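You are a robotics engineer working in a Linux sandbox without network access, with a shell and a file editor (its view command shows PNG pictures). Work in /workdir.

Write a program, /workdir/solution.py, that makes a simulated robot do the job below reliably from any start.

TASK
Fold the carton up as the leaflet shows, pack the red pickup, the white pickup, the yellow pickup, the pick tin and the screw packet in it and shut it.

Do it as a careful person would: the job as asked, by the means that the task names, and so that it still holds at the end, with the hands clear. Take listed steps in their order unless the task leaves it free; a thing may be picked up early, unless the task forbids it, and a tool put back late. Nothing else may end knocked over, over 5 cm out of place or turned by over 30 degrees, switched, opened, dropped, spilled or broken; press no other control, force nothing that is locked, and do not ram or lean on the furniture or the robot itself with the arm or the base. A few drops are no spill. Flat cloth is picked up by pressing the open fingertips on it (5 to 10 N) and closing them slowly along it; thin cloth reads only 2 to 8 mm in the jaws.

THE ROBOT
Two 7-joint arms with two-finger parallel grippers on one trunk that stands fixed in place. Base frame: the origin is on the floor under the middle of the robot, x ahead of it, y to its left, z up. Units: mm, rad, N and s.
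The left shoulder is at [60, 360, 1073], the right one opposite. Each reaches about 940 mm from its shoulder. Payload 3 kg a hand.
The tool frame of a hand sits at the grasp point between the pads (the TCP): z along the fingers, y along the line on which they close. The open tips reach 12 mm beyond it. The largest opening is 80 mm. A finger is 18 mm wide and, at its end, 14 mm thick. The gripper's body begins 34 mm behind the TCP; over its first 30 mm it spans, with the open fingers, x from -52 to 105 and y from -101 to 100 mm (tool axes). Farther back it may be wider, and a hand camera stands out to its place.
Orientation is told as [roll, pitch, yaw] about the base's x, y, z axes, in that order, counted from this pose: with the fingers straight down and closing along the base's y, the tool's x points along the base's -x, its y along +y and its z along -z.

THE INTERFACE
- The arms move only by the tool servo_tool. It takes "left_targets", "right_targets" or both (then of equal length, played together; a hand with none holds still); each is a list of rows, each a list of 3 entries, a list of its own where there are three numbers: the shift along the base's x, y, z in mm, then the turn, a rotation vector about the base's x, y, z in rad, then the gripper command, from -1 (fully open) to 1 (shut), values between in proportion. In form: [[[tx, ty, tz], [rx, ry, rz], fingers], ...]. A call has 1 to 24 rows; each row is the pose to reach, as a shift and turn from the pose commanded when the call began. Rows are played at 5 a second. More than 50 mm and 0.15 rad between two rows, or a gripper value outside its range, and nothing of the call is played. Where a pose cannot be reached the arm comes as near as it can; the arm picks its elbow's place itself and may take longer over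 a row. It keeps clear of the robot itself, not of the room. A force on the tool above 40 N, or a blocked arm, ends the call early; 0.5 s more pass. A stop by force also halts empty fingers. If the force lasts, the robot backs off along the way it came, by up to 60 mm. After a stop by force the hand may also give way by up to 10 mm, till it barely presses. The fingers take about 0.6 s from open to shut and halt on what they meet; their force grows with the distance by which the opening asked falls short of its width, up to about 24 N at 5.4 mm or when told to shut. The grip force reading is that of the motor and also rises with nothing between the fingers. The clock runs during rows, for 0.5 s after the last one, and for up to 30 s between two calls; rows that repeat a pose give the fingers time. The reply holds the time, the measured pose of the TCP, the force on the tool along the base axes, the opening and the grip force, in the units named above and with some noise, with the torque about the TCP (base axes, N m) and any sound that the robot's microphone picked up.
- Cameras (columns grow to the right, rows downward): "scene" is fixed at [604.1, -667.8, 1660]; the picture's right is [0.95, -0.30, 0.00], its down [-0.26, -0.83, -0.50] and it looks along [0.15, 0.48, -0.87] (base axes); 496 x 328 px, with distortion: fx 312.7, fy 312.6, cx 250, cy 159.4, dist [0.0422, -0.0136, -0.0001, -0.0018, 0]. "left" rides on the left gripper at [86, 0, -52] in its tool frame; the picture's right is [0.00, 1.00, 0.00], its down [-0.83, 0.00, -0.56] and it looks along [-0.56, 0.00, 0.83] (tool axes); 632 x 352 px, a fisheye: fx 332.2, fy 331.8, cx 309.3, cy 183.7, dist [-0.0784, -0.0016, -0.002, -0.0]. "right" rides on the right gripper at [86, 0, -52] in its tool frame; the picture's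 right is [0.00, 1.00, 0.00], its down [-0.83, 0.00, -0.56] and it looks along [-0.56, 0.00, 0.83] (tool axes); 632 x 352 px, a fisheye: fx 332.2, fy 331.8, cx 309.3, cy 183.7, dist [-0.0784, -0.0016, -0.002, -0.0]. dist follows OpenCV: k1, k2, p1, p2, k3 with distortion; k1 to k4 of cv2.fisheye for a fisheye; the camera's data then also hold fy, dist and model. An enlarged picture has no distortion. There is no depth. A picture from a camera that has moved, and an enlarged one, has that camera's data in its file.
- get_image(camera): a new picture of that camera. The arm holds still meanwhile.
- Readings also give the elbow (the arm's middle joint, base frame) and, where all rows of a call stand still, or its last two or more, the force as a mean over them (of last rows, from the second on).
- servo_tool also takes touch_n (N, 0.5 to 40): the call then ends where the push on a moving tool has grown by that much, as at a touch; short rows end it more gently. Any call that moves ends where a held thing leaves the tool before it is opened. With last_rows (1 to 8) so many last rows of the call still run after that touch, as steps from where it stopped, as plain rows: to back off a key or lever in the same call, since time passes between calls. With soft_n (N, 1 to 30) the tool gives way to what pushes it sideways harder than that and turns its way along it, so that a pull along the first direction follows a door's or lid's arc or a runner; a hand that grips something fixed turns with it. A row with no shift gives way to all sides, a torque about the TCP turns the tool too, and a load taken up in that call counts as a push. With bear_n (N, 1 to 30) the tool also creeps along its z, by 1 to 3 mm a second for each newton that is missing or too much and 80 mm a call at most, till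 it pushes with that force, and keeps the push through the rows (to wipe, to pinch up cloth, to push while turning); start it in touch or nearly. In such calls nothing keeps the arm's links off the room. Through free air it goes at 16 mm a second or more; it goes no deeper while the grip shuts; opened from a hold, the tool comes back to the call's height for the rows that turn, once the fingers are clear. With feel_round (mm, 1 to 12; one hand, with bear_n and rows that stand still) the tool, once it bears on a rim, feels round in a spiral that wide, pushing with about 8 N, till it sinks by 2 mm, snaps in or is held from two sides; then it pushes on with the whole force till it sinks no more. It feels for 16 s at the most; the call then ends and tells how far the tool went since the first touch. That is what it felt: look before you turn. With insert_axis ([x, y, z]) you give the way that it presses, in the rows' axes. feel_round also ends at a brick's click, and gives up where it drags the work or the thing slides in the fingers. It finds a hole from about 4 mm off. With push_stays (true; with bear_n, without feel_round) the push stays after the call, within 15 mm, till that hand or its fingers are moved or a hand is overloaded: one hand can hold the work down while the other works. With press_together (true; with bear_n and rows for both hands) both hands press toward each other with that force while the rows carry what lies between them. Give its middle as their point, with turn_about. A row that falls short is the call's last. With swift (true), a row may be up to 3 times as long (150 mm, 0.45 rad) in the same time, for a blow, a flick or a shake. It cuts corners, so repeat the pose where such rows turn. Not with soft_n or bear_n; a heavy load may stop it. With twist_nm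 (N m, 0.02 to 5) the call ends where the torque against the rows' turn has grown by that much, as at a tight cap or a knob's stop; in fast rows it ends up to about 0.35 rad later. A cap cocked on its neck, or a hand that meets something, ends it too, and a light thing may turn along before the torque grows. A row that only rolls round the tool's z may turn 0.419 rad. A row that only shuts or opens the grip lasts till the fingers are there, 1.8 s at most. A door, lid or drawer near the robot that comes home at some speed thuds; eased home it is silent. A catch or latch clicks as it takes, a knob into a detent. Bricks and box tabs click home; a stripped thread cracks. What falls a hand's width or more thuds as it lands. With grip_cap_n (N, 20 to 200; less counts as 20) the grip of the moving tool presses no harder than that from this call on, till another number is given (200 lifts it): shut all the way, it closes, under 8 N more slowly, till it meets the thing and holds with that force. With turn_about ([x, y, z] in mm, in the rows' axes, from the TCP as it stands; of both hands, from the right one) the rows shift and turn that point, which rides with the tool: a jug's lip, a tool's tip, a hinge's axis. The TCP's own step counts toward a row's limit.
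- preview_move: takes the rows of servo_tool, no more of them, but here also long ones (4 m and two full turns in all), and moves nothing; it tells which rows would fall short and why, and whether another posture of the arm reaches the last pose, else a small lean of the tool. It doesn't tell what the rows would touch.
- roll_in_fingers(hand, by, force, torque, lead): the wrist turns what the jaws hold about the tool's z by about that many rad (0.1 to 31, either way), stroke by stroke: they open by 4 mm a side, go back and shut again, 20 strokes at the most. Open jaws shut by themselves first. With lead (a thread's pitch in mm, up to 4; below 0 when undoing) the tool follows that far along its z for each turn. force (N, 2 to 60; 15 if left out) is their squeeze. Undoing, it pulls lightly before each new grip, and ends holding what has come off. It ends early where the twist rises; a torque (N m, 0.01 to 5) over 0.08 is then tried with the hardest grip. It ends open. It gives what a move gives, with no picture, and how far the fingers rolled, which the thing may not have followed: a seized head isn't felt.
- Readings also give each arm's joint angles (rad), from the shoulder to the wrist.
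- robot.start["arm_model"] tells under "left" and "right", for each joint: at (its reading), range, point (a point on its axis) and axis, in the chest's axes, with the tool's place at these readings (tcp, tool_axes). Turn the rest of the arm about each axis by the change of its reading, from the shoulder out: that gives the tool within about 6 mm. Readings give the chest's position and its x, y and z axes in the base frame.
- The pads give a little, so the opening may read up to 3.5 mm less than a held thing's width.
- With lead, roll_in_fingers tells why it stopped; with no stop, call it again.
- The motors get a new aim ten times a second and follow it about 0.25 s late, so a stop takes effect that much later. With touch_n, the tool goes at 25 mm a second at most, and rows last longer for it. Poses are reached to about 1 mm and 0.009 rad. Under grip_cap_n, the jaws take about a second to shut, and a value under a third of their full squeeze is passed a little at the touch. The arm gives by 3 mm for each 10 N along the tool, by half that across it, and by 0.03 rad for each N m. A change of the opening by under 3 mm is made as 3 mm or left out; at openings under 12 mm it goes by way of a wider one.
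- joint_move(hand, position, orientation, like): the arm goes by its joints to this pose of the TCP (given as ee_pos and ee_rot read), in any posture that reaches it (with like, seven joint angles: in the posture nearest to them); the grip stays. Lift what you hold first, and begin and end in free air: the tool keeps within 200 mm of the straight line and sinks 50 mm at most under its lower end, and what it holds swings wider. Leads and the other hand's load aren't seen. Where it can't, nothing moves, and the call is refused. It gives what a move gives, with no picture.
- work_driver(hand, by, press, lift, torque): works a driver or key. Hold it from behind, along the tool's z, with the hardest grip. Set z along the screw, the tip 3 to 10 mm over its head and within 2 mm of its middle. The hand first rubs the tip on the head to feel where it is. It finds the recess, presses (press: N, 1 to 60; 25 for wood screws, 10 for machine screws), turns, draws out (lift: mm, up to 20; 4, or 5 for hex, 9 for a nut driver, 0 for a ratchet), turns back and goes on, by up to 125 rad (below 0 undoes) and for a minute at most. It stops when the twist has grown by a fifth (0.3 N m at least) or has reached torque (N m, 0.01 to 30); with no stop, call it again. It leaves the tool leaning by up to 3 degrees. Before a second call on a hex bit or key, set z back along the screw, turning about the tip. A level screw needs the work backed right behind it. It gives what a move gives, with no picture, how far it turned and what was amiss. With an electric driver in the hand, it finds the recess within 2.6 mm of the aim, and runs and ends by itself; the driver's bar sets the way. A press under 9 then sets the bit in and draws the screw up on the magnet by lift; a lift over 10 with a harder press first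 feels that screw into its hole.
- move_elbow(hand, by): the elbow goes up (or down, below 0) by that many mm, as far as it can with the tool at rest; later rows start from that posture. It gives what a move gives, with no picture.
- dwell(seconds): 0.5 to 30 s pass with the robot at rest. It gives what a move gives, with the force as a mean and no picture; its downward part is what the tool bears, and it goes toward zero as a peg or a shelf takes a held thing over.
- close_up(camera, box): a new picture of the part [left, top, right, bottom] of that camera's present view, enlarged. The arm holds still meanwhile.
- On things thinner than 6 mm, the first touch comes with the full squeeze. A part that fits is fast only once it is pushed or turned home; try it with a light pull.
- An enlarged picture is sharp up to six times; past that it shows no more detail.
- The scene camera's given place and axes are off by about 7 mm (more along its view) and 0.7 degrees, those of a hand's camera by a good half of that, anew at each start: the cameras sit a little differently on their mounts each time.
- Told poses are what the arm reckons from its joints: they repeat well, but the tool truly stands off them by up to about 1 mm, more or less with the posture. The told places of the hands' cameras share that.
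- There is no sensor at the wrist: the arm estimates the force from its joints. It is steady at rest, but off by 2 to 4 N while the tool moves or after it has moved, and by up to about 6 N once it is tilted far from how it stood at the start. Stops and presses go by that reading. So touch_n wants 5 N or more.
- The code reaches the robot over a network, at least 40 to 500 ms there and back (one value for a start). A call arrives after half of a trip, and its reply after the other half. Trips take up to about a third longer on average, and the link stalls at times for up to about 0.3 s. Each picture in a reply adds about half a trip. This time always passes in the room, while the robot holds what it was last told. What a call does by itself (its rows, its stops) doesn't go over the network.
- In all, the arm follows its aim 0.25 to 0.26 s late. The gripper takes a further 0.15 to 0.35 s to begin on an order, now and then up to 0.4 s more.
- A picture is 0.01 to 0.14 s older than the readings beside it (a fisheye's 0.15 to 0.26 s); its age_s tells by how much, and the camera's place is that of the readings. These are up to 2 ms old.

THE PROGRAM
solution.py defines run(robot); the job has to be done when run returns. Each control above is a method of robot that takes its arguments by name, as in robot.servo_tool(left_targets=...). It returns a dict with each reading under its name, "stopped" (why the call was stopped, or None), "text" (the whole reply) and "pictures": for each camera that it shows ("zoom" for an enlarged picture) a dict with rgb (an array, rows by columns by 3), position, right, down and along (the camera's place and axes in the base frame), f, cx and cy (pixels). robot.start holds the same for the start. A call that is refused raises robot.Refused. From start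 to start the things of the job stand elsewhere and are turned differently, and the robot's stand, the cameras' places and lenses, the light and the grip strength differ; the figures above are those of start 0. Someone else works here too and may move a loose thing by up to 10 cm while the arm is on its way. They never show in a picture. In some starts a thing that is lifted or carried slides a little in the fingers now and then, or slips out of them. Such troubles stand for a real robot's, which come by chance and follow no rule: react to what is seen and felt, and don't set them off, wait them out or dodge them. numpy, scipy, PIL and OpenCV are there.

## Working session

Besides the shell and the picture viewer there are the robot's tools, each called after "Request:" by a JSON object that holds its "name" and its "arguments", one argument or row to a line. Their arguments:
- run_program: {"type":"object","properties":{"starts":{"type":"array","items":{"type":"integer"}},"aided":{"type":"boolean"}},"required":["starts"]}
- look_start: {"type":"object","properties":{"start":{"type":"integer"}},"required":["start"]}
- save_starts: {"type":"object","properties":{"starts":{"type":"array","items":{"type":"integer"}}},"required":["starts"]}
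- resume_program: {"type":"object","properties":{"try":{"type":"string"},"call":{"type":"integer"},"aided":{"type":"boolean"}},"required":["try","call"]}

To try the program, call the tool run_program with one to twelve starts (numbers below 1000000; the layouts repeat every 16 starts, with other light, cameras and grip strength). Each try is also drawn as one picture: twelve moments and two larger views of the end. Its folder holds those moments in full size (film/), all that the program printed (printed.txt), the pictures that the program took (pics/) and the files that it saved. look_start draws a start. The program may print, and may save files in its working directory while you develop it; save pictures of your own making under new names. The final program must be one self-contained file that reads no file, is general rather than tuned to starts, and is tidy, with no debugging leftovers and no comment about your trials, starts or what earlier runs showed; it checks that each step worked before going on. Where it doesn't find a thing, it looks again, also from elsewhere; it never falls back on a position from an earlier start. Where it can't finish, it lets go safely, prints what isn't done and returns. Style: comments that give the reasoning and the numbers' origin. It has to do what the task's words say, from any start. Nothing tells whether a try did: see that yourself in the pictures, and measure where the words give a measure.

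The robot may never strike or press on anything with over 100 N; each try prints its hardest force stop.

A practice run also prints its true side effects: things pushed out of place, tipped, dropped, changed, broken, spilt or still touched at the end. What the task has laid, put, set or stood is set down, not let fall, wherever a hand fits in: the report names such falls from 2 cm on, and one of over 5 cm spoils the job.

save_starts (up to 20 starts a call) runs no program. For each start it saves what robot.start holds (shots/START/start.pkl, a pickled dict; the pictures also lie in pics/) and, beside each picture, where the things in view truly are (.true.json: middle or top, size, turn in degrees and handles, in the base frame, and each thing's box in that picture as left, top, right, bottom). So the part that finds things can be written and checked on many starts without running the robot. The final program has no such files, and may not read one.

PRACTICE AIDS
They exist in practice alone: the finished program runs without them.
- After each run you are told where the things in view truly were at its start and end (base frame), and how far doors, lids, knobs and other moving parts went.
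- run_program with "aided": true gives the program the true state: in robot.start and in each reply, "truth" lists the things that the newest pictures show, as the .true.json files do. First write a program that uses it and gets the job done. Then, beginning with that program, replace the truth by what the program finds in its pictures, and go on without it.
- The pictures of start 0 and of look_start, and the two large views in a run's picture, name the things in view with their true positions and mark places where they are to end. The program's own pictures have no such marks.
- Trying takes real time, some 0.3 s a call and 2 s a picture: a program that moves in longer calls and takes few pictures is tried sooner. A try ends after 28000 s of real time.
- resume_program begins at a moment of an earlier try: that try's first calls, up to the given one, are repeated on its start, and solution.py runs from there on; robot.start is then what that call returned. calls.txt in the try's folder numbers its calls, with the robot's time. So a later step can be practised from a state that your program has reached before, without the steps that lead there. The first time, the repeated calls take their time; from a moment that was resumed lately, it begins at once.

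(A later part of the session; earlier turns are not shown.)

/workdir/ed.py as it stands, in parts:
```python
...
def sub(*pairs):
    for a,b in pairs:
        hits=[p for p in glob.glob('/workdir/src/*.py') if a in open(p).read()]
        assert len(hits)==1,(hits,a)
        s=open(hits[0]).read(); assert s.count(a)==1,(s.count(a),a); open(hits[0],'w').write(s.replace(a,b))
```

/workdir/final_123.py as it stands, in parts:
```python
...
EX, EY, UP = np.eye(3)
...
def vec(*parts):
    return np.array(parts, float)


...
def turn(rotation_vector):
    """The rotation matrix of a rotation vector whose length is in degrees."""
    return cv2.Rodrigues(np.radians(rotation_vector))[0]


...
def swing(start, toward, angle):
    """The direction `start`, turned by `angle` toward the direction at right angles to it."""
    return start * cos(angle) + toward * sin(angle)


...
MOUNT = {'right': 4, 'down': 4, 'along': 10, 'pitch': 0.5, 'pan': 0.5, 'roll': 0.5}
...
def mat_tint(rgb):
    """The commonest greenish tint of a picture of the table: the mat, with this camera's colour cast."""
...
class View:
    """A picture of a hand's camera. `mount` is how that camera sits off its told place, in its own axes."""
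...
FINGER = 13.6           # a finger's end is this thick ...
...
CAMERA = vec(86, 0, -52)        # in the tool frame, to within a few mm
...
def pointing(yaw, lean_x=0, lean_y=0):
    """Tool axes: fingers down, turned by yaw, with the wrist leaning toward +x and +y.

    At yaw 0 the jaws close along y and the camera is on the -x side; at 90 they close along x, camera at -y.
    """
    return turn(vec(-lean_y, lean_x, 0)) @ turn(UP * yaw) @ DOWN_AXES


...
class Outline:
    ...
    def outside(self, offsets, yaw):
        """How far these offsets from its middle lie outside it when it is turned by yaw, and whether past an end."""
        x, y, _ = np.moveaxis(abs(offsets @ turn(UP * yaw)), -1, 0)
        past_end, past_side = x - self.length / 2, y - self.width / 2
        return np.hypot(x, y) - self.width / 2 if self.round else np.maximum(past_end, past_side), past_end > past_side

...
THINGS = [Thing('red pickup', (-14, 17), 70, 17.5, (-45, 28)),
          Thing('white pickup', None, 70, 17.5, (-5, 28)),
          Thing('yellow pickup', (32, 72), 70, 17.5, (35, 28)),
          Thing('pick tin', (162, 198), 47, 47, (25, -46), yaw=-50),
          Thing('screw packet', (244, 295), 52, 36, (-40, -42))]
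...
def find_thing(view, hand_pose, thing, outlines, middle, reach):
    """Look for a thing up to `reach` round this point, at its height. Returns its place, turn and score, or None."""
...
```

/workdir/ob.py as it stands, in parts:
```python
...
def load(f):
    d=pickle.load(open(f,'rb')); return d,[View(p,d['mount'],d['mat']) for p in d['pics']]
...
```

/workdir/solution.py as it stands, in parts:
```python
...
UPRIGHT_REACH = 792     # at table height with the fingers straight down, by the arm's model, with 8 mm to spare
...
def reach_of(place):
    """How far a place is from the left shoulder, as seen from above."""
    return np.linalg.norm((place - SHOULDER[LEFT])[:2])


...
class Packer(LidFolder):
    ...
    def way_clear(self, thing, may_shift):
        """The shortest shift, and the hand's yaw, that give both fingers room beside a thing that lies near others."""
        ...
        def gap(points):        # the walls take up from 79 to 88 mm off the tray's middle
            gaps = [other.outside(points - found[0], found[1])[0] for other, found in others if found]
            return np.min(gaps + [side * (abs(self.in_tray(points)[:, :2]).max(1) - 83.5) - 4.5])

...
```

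```bash
cd /workdir && cat src/a_base.py src/d_hands.py
```

```text
"""Folds the roll-end mailer as the leaflet shows, packs five things in it and shuts it.

Units are mm, degrees and N. The carton frame has its origin under the middle of the base, +y toward
the front wall (the one that rolls over), -y toward the lid and z up. The carton is worked with its
front toward the left arm, so "near" is its side at -x and "far" its side at +x.
"""
import contextlib
import math
import re

import cv2
import numpy as np
from scipy.spatial.transform import Rotation

LEFT, RIGHT = 'left', 'right'
EX, EY, UP = np.eye(3)


class Trouble(Exception):
    """A step did not work out; the message says how."""


# ---------------------------------------------------------------- geometry

def vec(*parts):
    return np.array(parts, float)


def unit(v):
    return v / np.linalg.norm(v, axis=-1, keepdims=True)


def sin(angle):
    return math.sin(math.radians(angle))


def cos(angle):
    return math.cos(math.radians(angle))


def turn(rotation_vector):
    """The rotation matrix of a rotation vector whose length is in degrees."""
    return cv2.Rodrigues(np.radians(rotation_vector))[0]


def between(a, b):
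    """The rotation vector (rad, base axes) that takes the axes a to the axes b."""
    return Rotation.from_matrix(b @ a.T).as_rotvec()


def swing(start, toward, angle):
    """The direction `start`, turned by `angle` toward the direction at right angles to it."""
    return start * cos(angle) + toward * sin(angle)


def wrap(angle, period=360):
    return (angle + period / 2) % period - period / 2


# ---------------------------------------------------------------- the hands

TIP = 12.6              # the fingers end this far beyond the TCP
FINGER = 13.6           # a finger's end is this thick ...
HALF_FINGER = 9.0       # ... and twice this wide
OPEN = 80.0
GIVE = 0.6              # mm that the aim has to lie under a surface for each newton of push
SHOULDER = {LEFT: vec(60, 360, 0), RIGHT: vec(60, -360, 0)}
UPRIGHT_REACH = 792     # at table height with the fingers straight down, by the arm's model, with 8 mm to spare
CAMERA = vec(86, 0, -52)        # in the tool frame, to within a few mm
DOWN_AXES = np.diag([-1.0, 1.0, -1.0])
MID_YAW = {LEFT: -85, RIGHT: 50}        # the middle of what each wrist can turn through over the table


class Blocked(Trouble):
    """A move was ended by too much force, or could not be reached."""


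def pointing(yaw, lean_x=0, lean_y=0):
    """Tool axes: fingers down, turned by yaw, with the wrist leaning toward +x and +y.

    At yaw 0 the jaws close along y and the camera is on the -x side; at 90 they close along x, camera at -y.
    """
    return turn(vec(-lean_y, lean_x, 0)) @ turn(UP * yaw) @ DOWN_AXES


def yaw_and_lean(hand, axes):
    """The inverse of pointing(), with the yaw counted within this wrist's range."""
    wrist = -axes[:, 2]
    lean = unit(wrist * (1, 1, 0) + 1e-12) * math.degrees(math.acos(min(wrist[2], 1)))
    upright = turn(vec(lean[1], -lean[0], 0)) @ axes @ DOWN_AXES
    yaw = math.degrees(math.atan2(upright[1, 0], upright[0, 0]))
    return vec(MID_YAW[hand] + wrap(yaw - MID_YAW[hand]), lean[0], lean[1])


def leading(axes, direction, opening=0):
    """The fingertips' corner (or the middle of their edge) that leads in this direction, from the TCP."""
    corners = np.array([axes @ vec(x, y * (opening / 2 + FINGER), TIP)
                        for x in (-HALF_FINGER, HALF_FINGER) for y in (-1, 1)])
    ahead = corners @ direction
    return corners[ahead > ahead.max() - 0.3].mean(0)


def reach_of(place):
    """How far a place is from the left shoulder, as seen from above."""
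    return np.linalg.norm((place - SHOULDER[LEFT])[:2])


def within_reach(place, reach):
    """The place, drawn toward the left shoulder if it is farther from that than `reach`."""
    return place + unit((SHOULDER[LEFT] - place) * (1, 1, 0)) * max(reach_of(place) - reach, 0)


def lean_to_reach(place, least=0):
    """The lean toward the left shoulder that gets the fingers down to this place, by the arm's model."""
    lean = np.interp(reach_of(place), (UPRIGHT_REACH, 836, 869, 884), (0, 15, 30, 42))
    return unit((SHOULDER[LEFT] - place)[:2]) * max(lean, least)


def reaching_out(place, least_lean=0):
    """The left hand's axes for this place, with the camera on the side away from the shoulder."""
    x, y, _ = place - SHOULDER[LEFT]
    return pointing(math.degrees(math.atan2(y, x)) - 180, *lean_to_reach(place, least_lean))


def to(tcp=None, axes=None, opening=None, mm=45, deg=8, wait=0):
    """One leg of a move: its end (None: as before), how far a row may go (5 rows a second), a pause after it."""
    return tcp, axes, opening, mm, deg, wait


class Hands:
    """Moves the hands to absolute poses, and keeps the poses last commanded, from which rows are counted."""

    def __init__(self, robot):
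        self.robot = robot
        self.reading = robot.start
        self.clicks = 0
        self.lost_at = None     # where a held thing last left the fingers
        self.unsure = set()     # a stop makes the pose of that moment the commanded one, and that pose isn't told
        self.tcp, self.axes, self.opening = {}, {}, {}
        for hand in (LEFT, RIGHT):
            self.tcp[hand], self.axes[hand] = self.measured(hand)
            self.opening[hand] = self.width(hand)

    def measured(self, hand):
        return (vec(*self.reading[hand + '_ee_pos']),
                Rotation.from_euler('xyz', self.reading[hand + '_ee_rot']).as_matrix() @ DOWN_AXES)

    def width(self, hand):
        return self.reading[hand + '_grip_width']

    def force(self, hand):
        return vec(*self.reading[hand + '_contact_force'])

    def lag(self, hand):
        """How far the hand is held off its aim; a finer sign of contact than the force estimate."""
        return self.measured(hand)[0] - self.tcp[hand]

    def go(self, hand, *legs, **options):
        return self.together({hand: legs}, **options)

    def rows(self, paths):
        """Cut the legs of the hands' paths, which run side by side, into rows."""
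        rows = [{hand: (self.tcp[hand], self.axes[hand], self.opening[hand]) for hand in paths}]
        for legs in zip(*paths.values()):
            count, pause, spans = 1, 0, {}
            for hand, (tcp, axes, opening, mm, deg, wait) in zip(paths, legs):
                tcp0, axes0, opening0 = rows[-1][hand]
                shift = np.zeros(3) if tcp is None else tcp - tcp0
                twist = np.zeros(3) if axes is None else np.degrees(between(axes0, axes))
                spans[hand] = tcp0, shift, axes0, twist, opening0 if opening is None else opening
                count = max(count, math.ceil(max(np.linalg.norm(shift) / mm, np.linalg.norm(twist) / deg) - 1e-6))
                pause = max(pause, round(wait * 5))
            rows += [{hand: (tcp + shift * share, turn(twist * share) @ axes, opening)
                      for hand, (tcp, shift, axes, twist, opening) in spans.items()}
                     for share in [(k + 1) / count for k in range(count)] + [1] * pause]
        return rows[1:]

    def together(self, paths, **options):
        """Play the paths. Returns True if they were ended by a touch that was asked for."""
        rows = self.rows(paths)
        while rows:
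            # A row's turn is a rotation vector from the call's start, so a call must stay well under half a turn.
            part = [row for row in rows[:24]
                    if all(np.linalg.norm(between(self.axes[h], row[h][1])) < 2.6 for h in paths)]
            targets = {h + '_targets': [[list(row[h][0] - self.tcp[h]), list(between(self.axes[h], row[h][1])),
                                         float(np.clip(1 - row[h][2] / 40, -1, 1))] for row in part] for h in paths}
            try:
                self.reading = self.robot.servo_tool(**targets, **options)
            except self.robot.Refused as refusal:
                raise Blocked(f'a move was refused: {refusal}')
            self.clicks += str(self.reading.get('heard', '')).count('click')
            stop = self.reading['stopped'] or ''
            at = re.search(r'in row (\d+)', stop)
            done = min(int(at.group(1)), len(part)) if at else len(part)
            for hand in paths:
                self.tcp[hand], self.axes[hand], self.opening[hand] = part[done - 1][hand]
            rows = rows[done:]
            if stop:
                self.unsure = {LEFT, RIGHT}
            if 'as was asked' in stop:      # touches are made straight down, and the aim stays on that line
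                for hand in paths:
                    self.tcp[hand] = vec(*self.tcp[hand][:2], self.measured(hand)[0][2])
                return True
            if stop or 'out of reach' in self.reading['text']:
                for hand in (LEFT, RIGHT):
                    if hand in paths or hand in stop:
                        self.tcp[hand], self.axes[hand] = self.measured(hand)
                if 'left the tool' not in stop:
                    raise Blocked(re.split(r' \(the readings|;', stop)[0] or 'a pose was out of reach')
                self.lost_at = self.tcp[LEFT]
                # Card that springs away under a finger is told in the same words as a slip, so go on from here;
                # whoever holds something checks the opening afterward.
                rows = self.rows({h: [to(*(rows or part[-1:])[0][h], mm=3, deg=3)] for h in paths}) + rows[1:]
        return False

    def travel(self, hand, tcp, axes, opening, over):
        """Go to a pose through free air: up to the height `over`, across, and down."""
        start, end = yaw_and_lean(hand, self.axes[hand]), yaw_and_lean(hand, axes)
        first, last = (vec(p[0], p[1], max(p[2], over)) for p in (self.tcp[hand], tcp))
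        parts = 1 + int(abs(end[0] - start[0]) // 90)       # so that the wrist turns the way that it can
        across = [to(first + (last - first) * k / parts, pointing(*(start + (end - start) * k / parts)), opening)
                  for k in range(1, parts + 1)]
        if hand in self.unsure:     # in free air the hand stands within about 1 mm of where it was told to
            self.go(hand, to(first + UP * 10, mm=25, wait=0.2))
            self.unsure.discard(hand)
            measured = self.measured(hand)
            if np.linalg.norm(self.lag(hand)) > 1.8 or np.linalg.norm(between(self.axes[hand], measured[1])) > 0.018:
                self.tcp[hand], self.axes[hand] = measured
        # The fingers may begin 0.75 s late and then take 0.6 s, and they must be there before the hand comes down.
        fingers = [to(wait=0.8)] if abs(opening - self.opening[hand]) > 5 else []
        self.go(hand, to(first, mm=25), *across, *fingers, to(tcp, axes, mm=25))

    def set_elbow(self, hand, swivel):
        """Swing the elbow till the third joint reads about this (rad), with the tool at rest in free air.

        Left to itself the elbow drifts over many moves, till a joint is at its stop or the arm is in the way.
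        """
        if abs(self.reading[hand + '_joint angles'][2] - swivel) < 0.15:
            return
        side, (x, y, _) = 1 if hand == RIGHT else -1, self.tcp[hand] - SHOULDER[hand]
        heading, yaw = math.atan2(y, x), math.radians(yaw_and_lean(hand, self.axes[hand])[0])
        # A posture with the elbow straight up, and how the arm's model has the joints change as it swings.
        like = (vec(side * heading, 0.7, 0, 1.8, 0, 0.7, side * (heading - yaw))
                + swivel * vec(-1.1, 0.3, 1, 0.2, -1.3, 0.2, 0.8))
        try:
            self.reading = self.robot.joint_move(
                hand=hand, position=list(self.tcp[hand]), like=list(like),
                orientation=list(Rotation.from_matrix(self.axes[hand] @ DOWN_AXES).as_euler('xyz')))
        except self.robot.Refused:
            return      # the posture that it has will have to do
        self.tcp[hand], self.axes[hand] = self.measured(hand)

    def relieve(self, hand):
        """The legs that take the push out of a hand gently, so that nothing springs when it leaves."""
        tcp = self.measured(hand)[0]
        return to(tcp, mm=5), to(tcp + UP * 4, mm=5)
```

```bash
cd /workdir && cat src/c_vision.py | head -90; grep -n "def view\b" -A14 src/*.py | head -40; grep -n "def achieve" -A32 src/*.py; cat runs/123_start130/pics/431_left.json
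```

```text
# ---------------------------------------------------------------- seeing

# How far a hand's camera may sit off its told place and axes: as stated, with more along its view.
MOUNT = {'right': 4, 'down': 4, 'along': 10, 'pitch': 0.5, 'pan': 0.5, 'roll': 0.5}
CARD_REDNESS = 0.14     # (R-G)/(R+G) of card less that of the green mat, in light and shade alike


def tints(rgb):
    """Red against green and blue against green; as ratios they don't change in shadows."""
    red, green, blue = np.moveaxis(rgb, -1, 0)
    return np.stack([(red - green) / (red + green + 4), (blue - green) / (blue + green + 4)], -1)


def mat_tint(rgb):
    """The commonest greenish tint of a picture of the table: the mat, with this camera's colour cast."""
    smooth = cv2.blur(rgb.astype(np.float32), (7, 7))
    tint = tints(smooth)[smooth.sum(2) > 90]
    tint = tint[(tint[:, 0] < 0) & (tint[:, 1] < 0.04)]
    if len(tint) < 2000:
        raise Trouble('the green mat is not in view')
    counts, bounds = np.histogram(tint[:, 0], 40, (-0.2, 0))
    return np.median(tint[abs(tint[:, 0] - bounds[counts.argmax()]) < 0.015], 0)


def sample(image, pixels):
    """The image's values at these pixels (any shape by 2), interpolated; 0 outside."""
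    pixels = np.clip(pixels, -9, 9999).astype(np.float32)
    grid = pixels.reshape(len(pixels), -1, 2)
    values = cv2.remap(image, grid[..., 0], grid[..., 1], cv2.INTER_LINEAR)
    return values.reshape(pixels.shape[:-1] + image.shape[2:])


class View:
    """A picture of a hand's camera. `mount` is how that camera sits off its told place, in its own axes."""

    def __init__(self, picture, mount, mat):
        self.picture, self.mount = picture, mount
        self.rgb = cv2.GaussianBlur(picture['rgb'].astype(np.float32), (0, 0), 0.7)
        self.tint = (tints(self.rgb) - mat).astype(np.float32)
        self.redness = self.tint[..., 0] / CARD_REDNESS         # 0 on the mat, 1 on card
        self.light = np.log(self.rgb.sum(2) + 30)
        rows, columns = np.indices(self.light.shape)
        inside = np.hypot(columns - picture['cx'], rows - picture['cy']) < 0.9 * picture['f']  # the lens's circle
        inside[:3] = inside[-3:] = inside[:, :3] = inside[:, -3:] = False
        self.valid = inside.astype(np.float32)

    def camera(self):
        shift, twist = np.split(vec(*(self.mount[name] for name in MOUNT)), 2)
        told = np.array([self.picture[name] for name in ('right', 'down', 'along')]).T
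        return self.picture['position'] + told @ shift, told @ turn(twist)

    def project(self, points):
        """The pixels of these points, by the cv2.fisheye model."""
        eye, axes = self.camera()
        local = (points - eye) @ axes
        aside = np.maximum(np.hypot(local[..., 0], local[..., 1]), 1e-9)
        angle = np.minimum(np.arctan2(aside, local[..., 2]), 1.5)
        spread = angle * np.polyval([*self.picture['dist'][::-1], 1], angle ** 2) / aside
        focal = vec(self.picture['f'], self.picture['fy'])
        return local[..., :2] * spread[..., None] * focal + (self.picture['cx'], self.picture['cy'])

    def cardness(self, points):
        """1 where the picture shows card at these points, -1 on the mat, 0 for grey and outside the picture."""
        pixels = self.project(points)
        return np.clip(3 * sample(self.redness, pixels) - 1.5, -1, 1) * sample(self.valid, pixels)

    def shows_mat(self, points):
        """Which points show the bare mat, and which lie in the picture at all."""
        pixels = self.project(points)
        tint = sample(cv2.blur(self.tint, (3, 3)), pixels)
        return np.linalg.norm(tint, axis=-1) < 0.045, sample(self.valid, pixels) > 0.99


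def table_grid(x, y, z, step):
    """Points of a level plane; rows go with y and columns with x."""
    xs, ys = np.meshgrid(np.arange(*x, step), np.arange(*y, step))
    return np.stack([xs, ys, np.full_like(xs, z, float)], -1)


def search_carton(view, carton, yaws, reach):
    """Slide and turn the carton's outline over a top view of the table; the best place and its score (1 at most)."""
    step = 4.0
    origin = carton.place(0, 0, CARD)
    patch = table_grid((-400, 401), (-400, 401), 0, step) + origin
    covered = np.isfinite(carton.first_hit(view.camera()[0], patch.reshape(-1, 3))).reshape(patch.shape[:2])
    rim = (cv2.dilate(covered.astype(np.uint8), np.ones((13, 13))) > 0) & ~covered
    # The rim counts as much as the inside, so that the wooden floor, red like card all over, scores nothing.
    pattern = (covered / covered.sum() - rim / rim.sum()).astype(np.float32) / 2
    span = 400 + step * round(reach / step)
src/e_setup.py:85:    def view(self, hand):
src/e_setup.py-86-        # A picture is up to 0.26 s older than the readings, so the arm has to have stood still before.
src/e_setup.py-87-        self.hands.go(hand, to(wait=0.2))
src/e_setup.py-88-        picture = self.robot.get_image(camera=hand)['pictures'][hand]
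src/e_setup.py-89-        if hand not in self.mat:
src/e_setup.py-90-            self.mat[hand] = mat_tint(picture['rgb'])
src/e_setup.py-91-        return View(picture, self.mount[hand], self.mat[hand])
src/e_setup.py-92-
src/e_setup.py-93-    def view_from(self, hand, tcp, axes, over=110):
src/e_setup.py-94-        self.hands.travel(hand, tcp, axes, 0 if hand in self.loaded else OPEN, self.height(over))
src/e_setup.py-95-        return self.view(hand)
src/e_setup.py-96-
src/e_setup.py-97-    def observe(self, hand, point, angles, scans=(), loose=(), over=110):
src/e_setup.py-98-        """Look at the carton from a pose in its own frame, and bring its place and creases up to date.
src/e_setup.py-99-
--
src/z_dev.py:65:        def view(s,hand):
src/z_dev.py-66-            v=super().view(hand); s.seen.append(v); return v
src/z_dev.py-67-        def observe(s,hand,point,angles,scans=(),loose=(),**o):
src/z_dev.py-68-            prior=Carton(s.carton); s.seen=[]
src/z_dev.py-69-            try: v=super().observe(hand,point,angles,scans,loose,**o)
src/z_dev.py-70-            finally:
src/z_dev.py-71-                t=true_carton(s.spy); s.data.append(dict(hand=hand,pics=[x.picture for x in s.seen],mount=dict(s.mount[hand]),mat=s.mat[hand],prior=dict(prior),scans=dict(scans),loose=list(loose),got=dict(s.carton),true=t and dict(t),stage=s.stage))
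src/z_dev.py-72-                pickle.dump(s.data[-1],open('obs%04d.pkl'%s.spy.n,'wb')); s.data.clear()
src/z_dev.py-73-            c=s.carton; q=fit_carton([v],c,{'x':.01},reaches=(3,))[1]
src/z_dev.py-74-            print(f'  see{s.spy.n} {hand[0]} q{q:.2f} {c["x"]:.0f} {c["y"]:.0f} {c["yaw"]:.1f}',*(['err',*['%.1f'%(c[k]-t[k]) for k in('x','y','yaw')]] if t else []),*[f'{short(k)}{c[k]:.0f}'+(f'/{t[k]:.0f}' if t else '') for k in [*scans,*loose]],*([qs(s.hands.reading)] if QS else []))
src/z_dev.py-75-            return v
src/z_dev.py-76-        def state(s):
src/z_dev.py-77-            d={k:v for k,v in s.__dict__.items() if k not in('robot','hands','spy','data','saved','seen','seen_at','slipped','let_in','to_redo')}
src/z_dev.py-78-            d={k:(('C',dict(v)) if isinstance(v,Carton) else v) for k,v in d.items()}
src/z_dev.py-79-            return copy.deepcopy((d,s.hands.tcp,s.hands.axes,s.hands.opening,s.hands.clicks,s.spy.truth,s.spy.n))
src/e_setup.py:68:    def achieve(self, what, is_done, act, tries=3):
src/e_setup.py-69-        """Act till the check passes. After a blocked move the hands are taken off and the step starts afresh."""
src/e_setup.py-70-        reason = 'it did not stay'
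src/e_setup.py-71-        for attempt in range(tries + 1):
src/e_setup.py-72-            try:
src/e_setup.py-73-                if is_done():
src/e_setup.py-74-                    return
src/e_setup.py-75-                if attempt < tries:
src/e_setup.py-76-                    act(attempt)
src/e_setup.py-77-            except Trouble as trouble:
src/e_setup.py-78-                print(f'Trouble with {what}: {trouble}.')
src/e_setup.py-79-                reason = trouble
src/e_setup.py-80-                self.let_go()
src/e_setup.py-81-        raise Trouble(f'{what} ({reason})')
src/e_setup.py-82-
src/e_setup.py-83-    # -- looks
src/e_setup.py-84-
src/e_setup.py-85-    def view(self, hand):
src/e_setup.py-86-        # A picture is up to 0.26 s older than the readings, so the arm has to have stood still before.
src/e_setup.py-87-        self.hands.go(hand, to(wait=0.2))
src/e_setup.py-88-        picture = self.robot.get_image(camera=hand)['pictures'][hand]
src/e_setup.py-89-        if hand not in self.mat:
src/e_setup.py-90-            self.mat[hand] = mat_tint(picture['rgb'])
src/e_setup.py-91-        return View(picture, self.mount[hand], self.mat[hand])
src/e_setup.py-92-
src/e_setup.py-93-    def view_from(self, hand, tcp, axes, over=110):
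src/e_setup.py-94-        self.hands.travel(hand, tcp, axes, 0 if hand in self.loaded else OPEN, self.height(over))
src/e_setup.py-95-        return self.view(hand)
src/e_setup.py-96-
src/e_setup.py-97-    def observe(self, hand, point, angles, scans=(), loose=(), over=110):
src/e_setup.py-98-        """Look at the carton from a pose in its own frame, and bring its place and creases up to date.
src/e_setup.py-99-
src/e_setup.py-100-        `scans` maps the creases whose angle is in doubt to their possible range; those in `loose` are only refined.
{"position": [639.5, 334.1, 892.4], "right": [1.0, 0.001, -0.0007], "down": [0.0012, -0.8247, 0.5655], "along": [0.0, -0.5655, -0.8247], "f": 332.2, "cx": 309.3, "cy": 183.7, "fy": 331.8, "dist": [-0.0784, -0.0016, -0.002, -0.0], "model": "fisheye", "age_s": 0.189}
```

```bash
cd /workdir && cat > t130.py <<'E'
import json,numpy as np
from PIL import Image
from final_123 import *
d='runs/123_start130/pics/'
for n in ['417','431','446','460','475','489','504','518']:
    p=json.load(open(d+n+'_left.json')); p={k:(np.array(v) if isinstance(v,list) else v) for k,v in p.items()}; p['rgb']=np.array(Image.open(d+n+'_left.png').convert('RGB'))
    m=mat_tint(np.array(Image.open(d+'393_left.png').convert('RGB')))
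    v=View(p,{k:0 for k in MOUNT},m)
    tcp=p['position']-pointing(-90)@CAMERA
    place=vec(tcp[0],tcp[1],760)
    F={t.name:find_thing(v,(tcp,pointing(-90)),t,[t],place,110) for t in THINGS[:2]}
    r,w=F['red pickup'],F['white pickup']
    across=swing(EY,-EX,r[1]); f=r[0]+np.outer((-1,1),across)*(17.5+16+FINGER)/2
    print(n,r[0].round(1),r[1],w and (w[0].round(1),w[1],round(w[2],2)), w and THINGS[1].outside(f-w[0],w[1])[0].round(1), w and ((f-w[0])@turn(UP*w[1])).round(1)[:,:2].tolist())
E
python3 t130.py
```

```text
417 [637.4 251.5 760. ] -90 (array([667.4, 202. , 760. ]), -99, 0.94) [51.9 12.9] [[-40.5, -60.6], [-47.9, -14.1]]
431 [637.5 250.6 760. ] -90 (array([669. , 202.6, 760. ]), -99, 0.94) [53.1 11.2] [[-38.8, -61.9], [-46.2, -15.4]]
446 [637.9 250.4 760. ] -90 (array([669.4, 202.4, 760. ]), -99, 0.94) [53.1 11.2] [[-38.8, -61.9], [-46.2, -15.4]]
460 [637.6 251.  760. ] -90 (array([669.1, 203. , 760. ]), -99, 0.94) [53.1 11.2] [[-38.8, -61.9], [-46.2, -15.4]]
475 [637.7 251.6 760. ] -90 (array([669.2, 202.1, 760. ]), -99, 0.94) [53.4 12.6] [[-40.3, -62.1], [-47.6, -15.6]]
489 [637.7 250.4 760. ] -90 (array([670.7, 202.4, 760. ]), -99, 0.94) [54.6 10.9] [[-38.6, -63.4], [-45.9, -16.8]]
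504 [637.8 251.2 760. ] -90 (array([670.8, 201.7, 760. ]), -99, 0.94) [54.8 12.4] [[-40.0, -63.6], [-47.4, -17.1]]
518 [638.1 251.6 760. ] -90 (array([671.1, 202.1, 760. ]), -96, 0.94) [52.7 13.2] [[-43.3, -61.4], [-48.2, -14.6]]
```

```bash
cd /workdir && cat ed.py && python3 - <<'E'
from ed import sub
sub(("def way_clear(self, thing, may_shift):","def way_clear(self, thing, attempt):"),
("""        rim = place + np.array([vec(thing.length""","""        # A finger's corners lie 11 mm off its middle, and a look may be 3 mm out; the slots leave just over 10 mm.
        room = (13 if side > 0 else 9) + attempt
        rim = place + np.array([vec(thing.length"""),
("def merit(way):         # 10 mm round a finger's middle are enough; nor should it run into anything",
 "def merit(way):         # the fingers should have that room, and the thing should not run into anything"),
("return min(gap(fingers), 10) +","return min(gap(fingers), room) +"),
("""        shifts = [swing(EX, EY, angle) * length for length in (15, 30, 45, 60) for angle in range(0, 360, 30)]
        shifts = [np.zeros(3)] + [shift for shift in shifts if may_shift and reach_of(place + shift) < UPRIGHT_REACH]
""","""        lengths = (15, 30, 45, 60) if attempt % 2 else ()       # every other go tries the grip where it lies
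        shifts = [swing(EX, EY, angle) * length for length in lengths for angle in range(0, 360, 30)]
        shifts = [np.zeros(3)] + [shift for shift in shifts if reach_of(place + shift) < UPRIGHT_REACH]
"""),
("self.way_clear(thing, may_shift=attempt % 2)","self.way_clear(thing, attempt)"))
E
./fin; diff final_123.py solution.py
```

```text
import glob
def sub(*pairs):
    for a,b in pairs:
        hits=[p for p in glob.glob('/workdir/src/*.py') if a in open(p).read()]
        assert len(hits)==1,(hits,a)
        s=open(hits[0]).read(); assert s.count(a)==1,(s.count(a),a); open(hits[0],'w').write(s.replace(a,b))
1914 lines
1621c1621
<     def way_clear(self, thing, may_shift):
---
>     def way_clear(self, thing, attempt):
1626a1627,1628
>         # A finger's corners lie 11 mm off its middle, and a look may be 3 mm out; the slots leave just over 10 mm.
>         room = (13 if side > 0 else 9) + attempt
1634c1636
<         def merit(way):         # 10 mm round a finger's middle are enough; nor should it run into anything
---
>         def merit(way):         # the fingers should have that room, and the thing should not run into anything
1637c1639
<             return min(gap(fingers), 10) + 2 * min(gap(rim + shift / 2), gap(rim + shift), gap(rim), 0)
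---
>             return min(gap(fingers), room) + 2 * min(gap(rim + shift / 2), gap(rim + shift), gap(rim), 0)
1639,1640c1641,1643
<         shifts = [swing(EX, EY, angle) * length for length in (15, 30, 45, 60) for angle in range(0, 360, 30)]
<         shifts = [np.zeros(3)] + [shift for shift in shifts if may_shift and reach_of(place + shift) < UPRIGHT_REACH]
---
>         lengths = (15, 30, 45, 60) if attempt % 2 else ()       # every other go tries the grip where it lies
>         shifts = [swing(EX, EY, angle) * length for length in lengths for angle in range(0, 360, 30)]
>         shifts = [np.zeros(3)] + [shift for shift in shifts if reach_of(place + shift) < UPRIGHT_REACH]
1717c1720
<         shift, yaw = self.way_clear(thing, may_shift=attempt % 2) if attempt else (np.zeros(3), yaw)
---
>         shift, yaw = self.way_clear(thing, attempt) if attempt else (np.zeros(3), yaw)
```

Request:
{"name": "run_program", "arguments": {
  "starts": [130,136,137,138,139,140,141,142,143,144,145,146]
}}

```text
start 130: the program ran to its end; ended at 1258 s after 523 calls; force stops 0; side effects: none; picture: runs/124_start130/film.png
truly, at the start (base frame, mm): carton middle [692.0, -174.0, 741.0], turned -158.0 degrees; red pickup middle [610.0, 201.0, 758.0], turned 90.0 degrees; carton inside top [692.0, -175.0, 743.0], turned -158.0 degrees; white pickup middle [668.0, 205.0, 758.0], turned 81.0 degrees; yellow pickup middle [727.0, 209.0, 758.0], turned 88.0 degrees; pick tin middle [797.0, 158.0, 757.0], turned 96.0 degrees; screw packet middle [803.0, 238.0, 757.0], turned 80.0 degrees; carton right side middle [589.0, -215.0, 741.0], turned to 0.0 degrees (shut 90.0, open 0.0); carton front wall middle [650.0, -71.0, 741.0], turned to -0.0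 degrees (shut 90.0, open 0.0); carton back wall middle [733.0, -277.0, 741.0], turned to -0.0 degrees (shut 90.0, open 0.0); carton right front ear middle [546.0, -111.0, 741.0], turned to -0.0 degrees (shut 90.0, open 0.0); carton right back ear middle [630.0, -318.0, 741.0], turned to 0.0 degrees (shut 90.0, open 0.0); carton wall top middle [639.0, -45.0, 741.0], turned to -0.0 degrees (shut 90.0, open 0.0); carton left side middle [795.0, -132.0, 741.0], turned to 0.0 degrees (shut 90.0, open 0.0); carton inner wall middle [629.0, -19.0, 741.0], turned to -0.0 degrees (shut 90.0, open 0.0); carton left front ear middle [752.0, -28.0, 741.0], turned to -0.0 degrees (shut 90.0, open 0.0)
truly, at the end (base frame, mm): carton middle [627.0, -129.0, 741.0], turned -179.0 degrees; red pickup middle [581.0, -100.0, 752.0], turned 90.0 degrees; carton inside top [627.0, -130.0, 743.0], turned -179.0 degrees; white pickup middle [620.0, -98.0, 752.0], turned 90.0 degrees; yellow pickup middle [663.0, -99.0, 752.0], turned 90.0 degrees; pick tin middle [652.0, -174.0, 751.0], turned 136.0 degrees; screw packet middle [587.0, -171.0, 751.0], turned 92.0 degrees; packing board middle [715.0, 204.0, 744.0], turned 86.0 degrees; carton wall top middle [626.0, -45.0, 790.0], turned to 91.3 degrees (shut 90.0, open 0.0); carton right front ear middle [569.0, -46.0, 766.0], turned to 89.6 degrees (shut 90.0, open 0.0); carton front wall middle [626.0, -42.0, 766.0], turned to 89.4 degrees (shut 90.0, open 0.0); carton inner wall middle [627.0, -49.0, 766.0], turned to 87.9 degrees (shut 90.0, open 0.0); grey t-shirt middle [715.0, 456.0, 781.0], its own corners (two of the hem, then the upper outer ends) [[579.0, 500.0, 742.0], [715.0, 474.0, 741.0], [629.0, 379.0, 743.0], [645.0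, 534.0, 741.0]], the middle of its top edge [854.0, 447.0, 749.0], 13% lying open; carton right side middle [541.0, -129.0, 766.0], turned to 89.4 degrees (shut 90.0, open 0.0); carton right lid wing middle [548.0, -134.0, 770.0], turned to 97.5 degrees (shut 90.0, open 0.0); carton lid middle [627.0, -136.0, 789.0], turned to 93.6 degrees (shut 90.0, open 0.0)
truly, parts that move: carton right side turns from 90 (shut) to 0 (open) degrees: 0 at the start, 0 to 140.1 on the way, 89.4 at the end; carton front wall turns from 90 (shut) to 0 (open) degrees: -0 at the start, -0.9 to 94.1 on the way, 89.4 at the end; carton back wall turns from 90 (shut) to 0 (open) degrees: -0 at the start, -0.8 to 90.6 on the way, 87.5 at the end; carton right front ear turns from 90 (shut) to 0 (open) degrees: -0 at the start, -7 to 128.4 on the way, 89.6 at the end; carton right back ear turns from 90 (shut) to 0 (open) degrees: 0 at the start, -7.1 to 161.2 on the way, 89.5 at the end; carton wall top turns from 90 (shut) to 0 (open) degrees: -0 at the start, -0.6 to 98.8 on the way, 91.3 at the end; carton left side turns from 90 (shut) to 0 (open) degrees: 0 at the start, -0.1 to 144.1 on the way, 90.9 at the end; carton inner wall turns from 90 (shut) to 0 (open) degrees: -0 at the start, -0 to 106.8 on the way, 87.9 at the end
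The carton is folded, packed and shut.

start 136: the program ran to its end; ended at 1312 s after 565 calls; force stops 0; side effects: none; picture: runs/124_start136/film.png
truly, at the start (base frame, mm): carton middle [721.0, -164.0, 741.0], turned 173.0 degrees; red pickup middle [840.0, 157.0, 758.0], turned -94.0 degrees; carton inside top [720.0, -165.0, 743.0], turned 173.0 degrees; white pickup middle [781.0, 157.0, 758.0], turned -103.0 degrees; yellow pickup middle [723.0, 157.0, 758.0], turned -96.0 degrees; pick tin middle [656.0, 213.0, 757.0], turned -88.0 degrees; screw packet middle [645.0, 134.0, 757.0], turned -104.0 degrees; carton right side middle [610.0, -149.0, 741.0], turned to 0.0 degrees (shut 90.0, open 0.0); carton right front ear middle [625.0, -38.0, 741.0], turned to -0.0 degrees (shut 90.0, open 0.0); carton right back ear middle [596.0, -259.0, 741.0], turned to 0.0 degrees (shut 90.0, open 0.0); packing board middle [734.0, 162.0, 744.0], turned -98.0 degrees; grey t-shirt middle [715.0, 456.0, 781.0], its own corners (two of the hem, then the upper outer ends) [[579.0, 500.0, 742.0], [715.0, 474.0, 741.0], [629.0, 379.0, 743.0], [645.0, 535.0, 741.0]], the middle of its top edge [854.0, 447.0, 749.0], 13% lying open; carton front wall middle [735.0, -53.0, 741.0], turned to -0.0 degrees (shut 90.0, open 0.0); carton wall top middle [739.0, -26.0, 741.0], turned to -0.0 degrees (shut 90.0, open 0.0); carton back wall middle [706.0, -274.0, 741.0], turned to -0.0 degrees (shut 90.0, open 0.0); carton inner wall middle [742.0, 1.0, 741.0], turned to -0.0 degrees (shut 90.0, open 0.0)
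truly, at the end (base frame, mm): carton middle [625.0, -127.0, 741.0], turned -179.0 degrees; red pickup middle [584.0, -102.0, 752.0], turned -90.0 degrees; carton inside top [625.0, -129.0, 743.0], turned -179.0 degrees; white pickup middle [624.0, -98.0, 752.0], turned -90.0 degrees; yellow pickup middle [664.0, -98.0, 752.0], turned -90.0 degrees; pick tin middle [654.0, -173.0, 751.0], turned -47.0 degrees; screw packet middle [586.0, -171.0, 751.0], turned -90.0 degrees; carton wall top middle [624.0, -44.0, 790.0], turned to 90.7 degrees (shut 90.0, open 0.0); packing board middle [734.0, 162.0, 744.0], turned -98.0 degrees; carton front wall middle [624.0, -40.0, 766.0], turned to 89.4 degrees (shut 90.0, open 0.0); carton inner wall middle [624.0, -47.0, 766.0], turned to 88.5 degrees (shut 90.0, open 0.0); grey t-shirt middle [715.0, 456.0, 781.0], its own corners (two of the hem, then the upper outer ends) [[579.0, 500.0, 742.0], [715.0, 474.0, 741.0], [629.0, 379.0, 743.0], [645.0, 535.0, 741.0]], the middle of its top edge [854.0, 447.0, 749.0], 13% lying open; carton right side middle [539.0, -128.0, 766.0], turned to 90.7 degrees (shut 90.0, open 0.0); carton right lid wing middle [546.0, -132.0, 769.0], turned to 97.5 degrees (shut 90.0, open 0.0); carton lid middle [625.0, -134.0, 788.0], turned to 94.1 degrees (shut 90.0, open 0.0); carton right back ear middle [567.0, -211.0, 766.0], turned to 89.5 degrees (shut 90.0, open 0.0)
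truly, parts that move: carton right side turns from 90 (shut) to 0 (open) degrees: 0 at the start, 0 to 140.4 on the way, 90.7 at the end; carton right front ear turns from 90 (shut) to 0 (open) degrees: -0 at the start, -7.4 to 128.1 on the way, 89.6 at the end; carton right back ear turns from 90 (shut) to 0 (open) degrees: 0 at the start, -7.5 to 163.3 on the way, 89.5 at the end; carton front wall turns from 90 (shut) to 0 (open) degrees: -0 at the start, -0.1 to 94.1 on the way, 89.4 at the end; carton wall top turns from 90 (shut) to 0 (open) degrees: -0 at the start, -0.6 to 98.8 on the way, 90.7 at the end; carton back wall turns from 90 (shut) to 0 (open) degrees: -0 at the start, -0.6 to 90.7 on the way, 87.6 at the end; carton inner wall turns from 90 (shut) to 0 (open) degrees: -0 at the start, -0 to 108.8 on the way, 88.5 at the end; carton right lid wing turns from 90 (shut) to 0 (open) degrees: 0 at the start, 0 to 170.7 on the way, 97.5 at the end
Trouble with packing the white pickup: it is not in the fingers.
The carton is folded, packed and shut.

start 137: the program ran to its end; ended at 23 s after 12 calls; force stops 0; side effects: none; picture: runs/124_start137/film.png
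truly, at the start (base frame, mm): carton middle [722.0, -211.0, 741.0], turned -162.0 degrees; red pickup middle [820.0, 116.0, 758.0], turned -74.0 degrees; carton inside top [722.0, -212.0, 743.0], turned -162.0 degrees; white pickup middle [765.0, 96.0, 758.0], turned -83.0 degrees; yellow pickup middle [710.0, 77.0, 758.0], turned -76.0 degrees; pick tin middle [628.0, 107.0, 757.0], turned -68.0 degrees; screw packet middle [644.0, 28.0, 757.0], turned -84.0 degrees; grey t-shirt middle [715.0, 356.0, 781.0], its own corners (two of the hem, then the upper outer ends) [[579.0, 400.0, 742.0], [715.0, 374.0, 741.0], [629.0, 279.0, 743.0], [645.0, 434.0, 741.0]], the middle of its top edge [854.0, 347.0, 749.0], 13% lying open; carton right side middle [616.0, -246.0, 741.0], turned to 0.0 degrees (shut 90.0, open 0.0); carton right front ear middle [581.0, -139.0, 741.0], turned to -0.0 degrees (shut 90.0, open 0.0); packing board middle [720.0, 85.0, 744.0], turned -78.0 degrees; carton right back ear middle [651.0, -351.0, 741.0], turned to 0.0 degrees (shut 90.0, open 0.0); carton front wall middle [687.0, -105.0, 741.0], turned to -0.0 degrees (shut 90.0, open 0.0); carton wall top middle [678.0, -79.0, 741.0], turned to -0.0 degrees (shut 90.0, open 0.0); carton inner wall middle [669.0, -53.0, 741.0], turned to -0.0 degrees (shut 90.0, open 0.0); carton back wall middle [757.0, -317.0, 741.0], turned to -0.0 degrees (shut 90.0, open 0.0)
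truly, at the end (base frame, mm): carton middle [722.0, -211.0, 741.0], turned -162.0 degrees; red pickup middle [820.0, 116.0, 758.0], turned -74.0 degrees; carton inside top [722.0, -212.0, 743.0], turned -162.0 degrees; white pickup middle [765.0, 96.0, 758.0], turned -83.0 degrees; yellow pickup middle [710.0, 77.0, 758.0], turned -76.0 degrees; pick tin middle [628.0, 107.0, 757.0], turned -68.0 degrees; screw packet middle [644.0, 28.0, 757.0], turned -84.0 degrees; carton inner wall middle [669.0, -53.0, 741.0], turned to -0.0 degrees (shut 90.0, open 0.0); carton wall top middle [678.0, -79.0, 741.0], turned to -0.0 degrees (shut 90.0, open 0.0); carton front wall middle [687.0, -105.0, 741.0], turned to -0.0 degrees (shut 90.0, open 0.0); carton left front ear middle [792.0, -69.0, 741.0], turned to -0.0 degrees (shut 90.0, open 0.0); packing board middle [720.0, 85.0, 744.0], turned -78.0 degrees; carton right front ear middle [581.0, -139.0, 741.0], turned to -0.0 degrees (shut 90.0, open 0.0); grey t-shirt middle [715.0, 356.0, 781.0], its own corners (two of the hem, then the upper outer ends) [[579.0, 400.0, 742.0], [715.0, 374.0, 741.0], [629.0, 279.0, 743.0], [645.0, 434.0, 741.0]], the middle of its top edge [854.0, 347.0, 749.0], 13% lying open; carton left side middle [827.0, -176.0, 741.0], turned to 0.0 degrees (shut 90.0, open 0.0); carton right side middle [616.0, -246.0, 741.0], turned to 0.0 degrees (shut 90.0, open 0.0)
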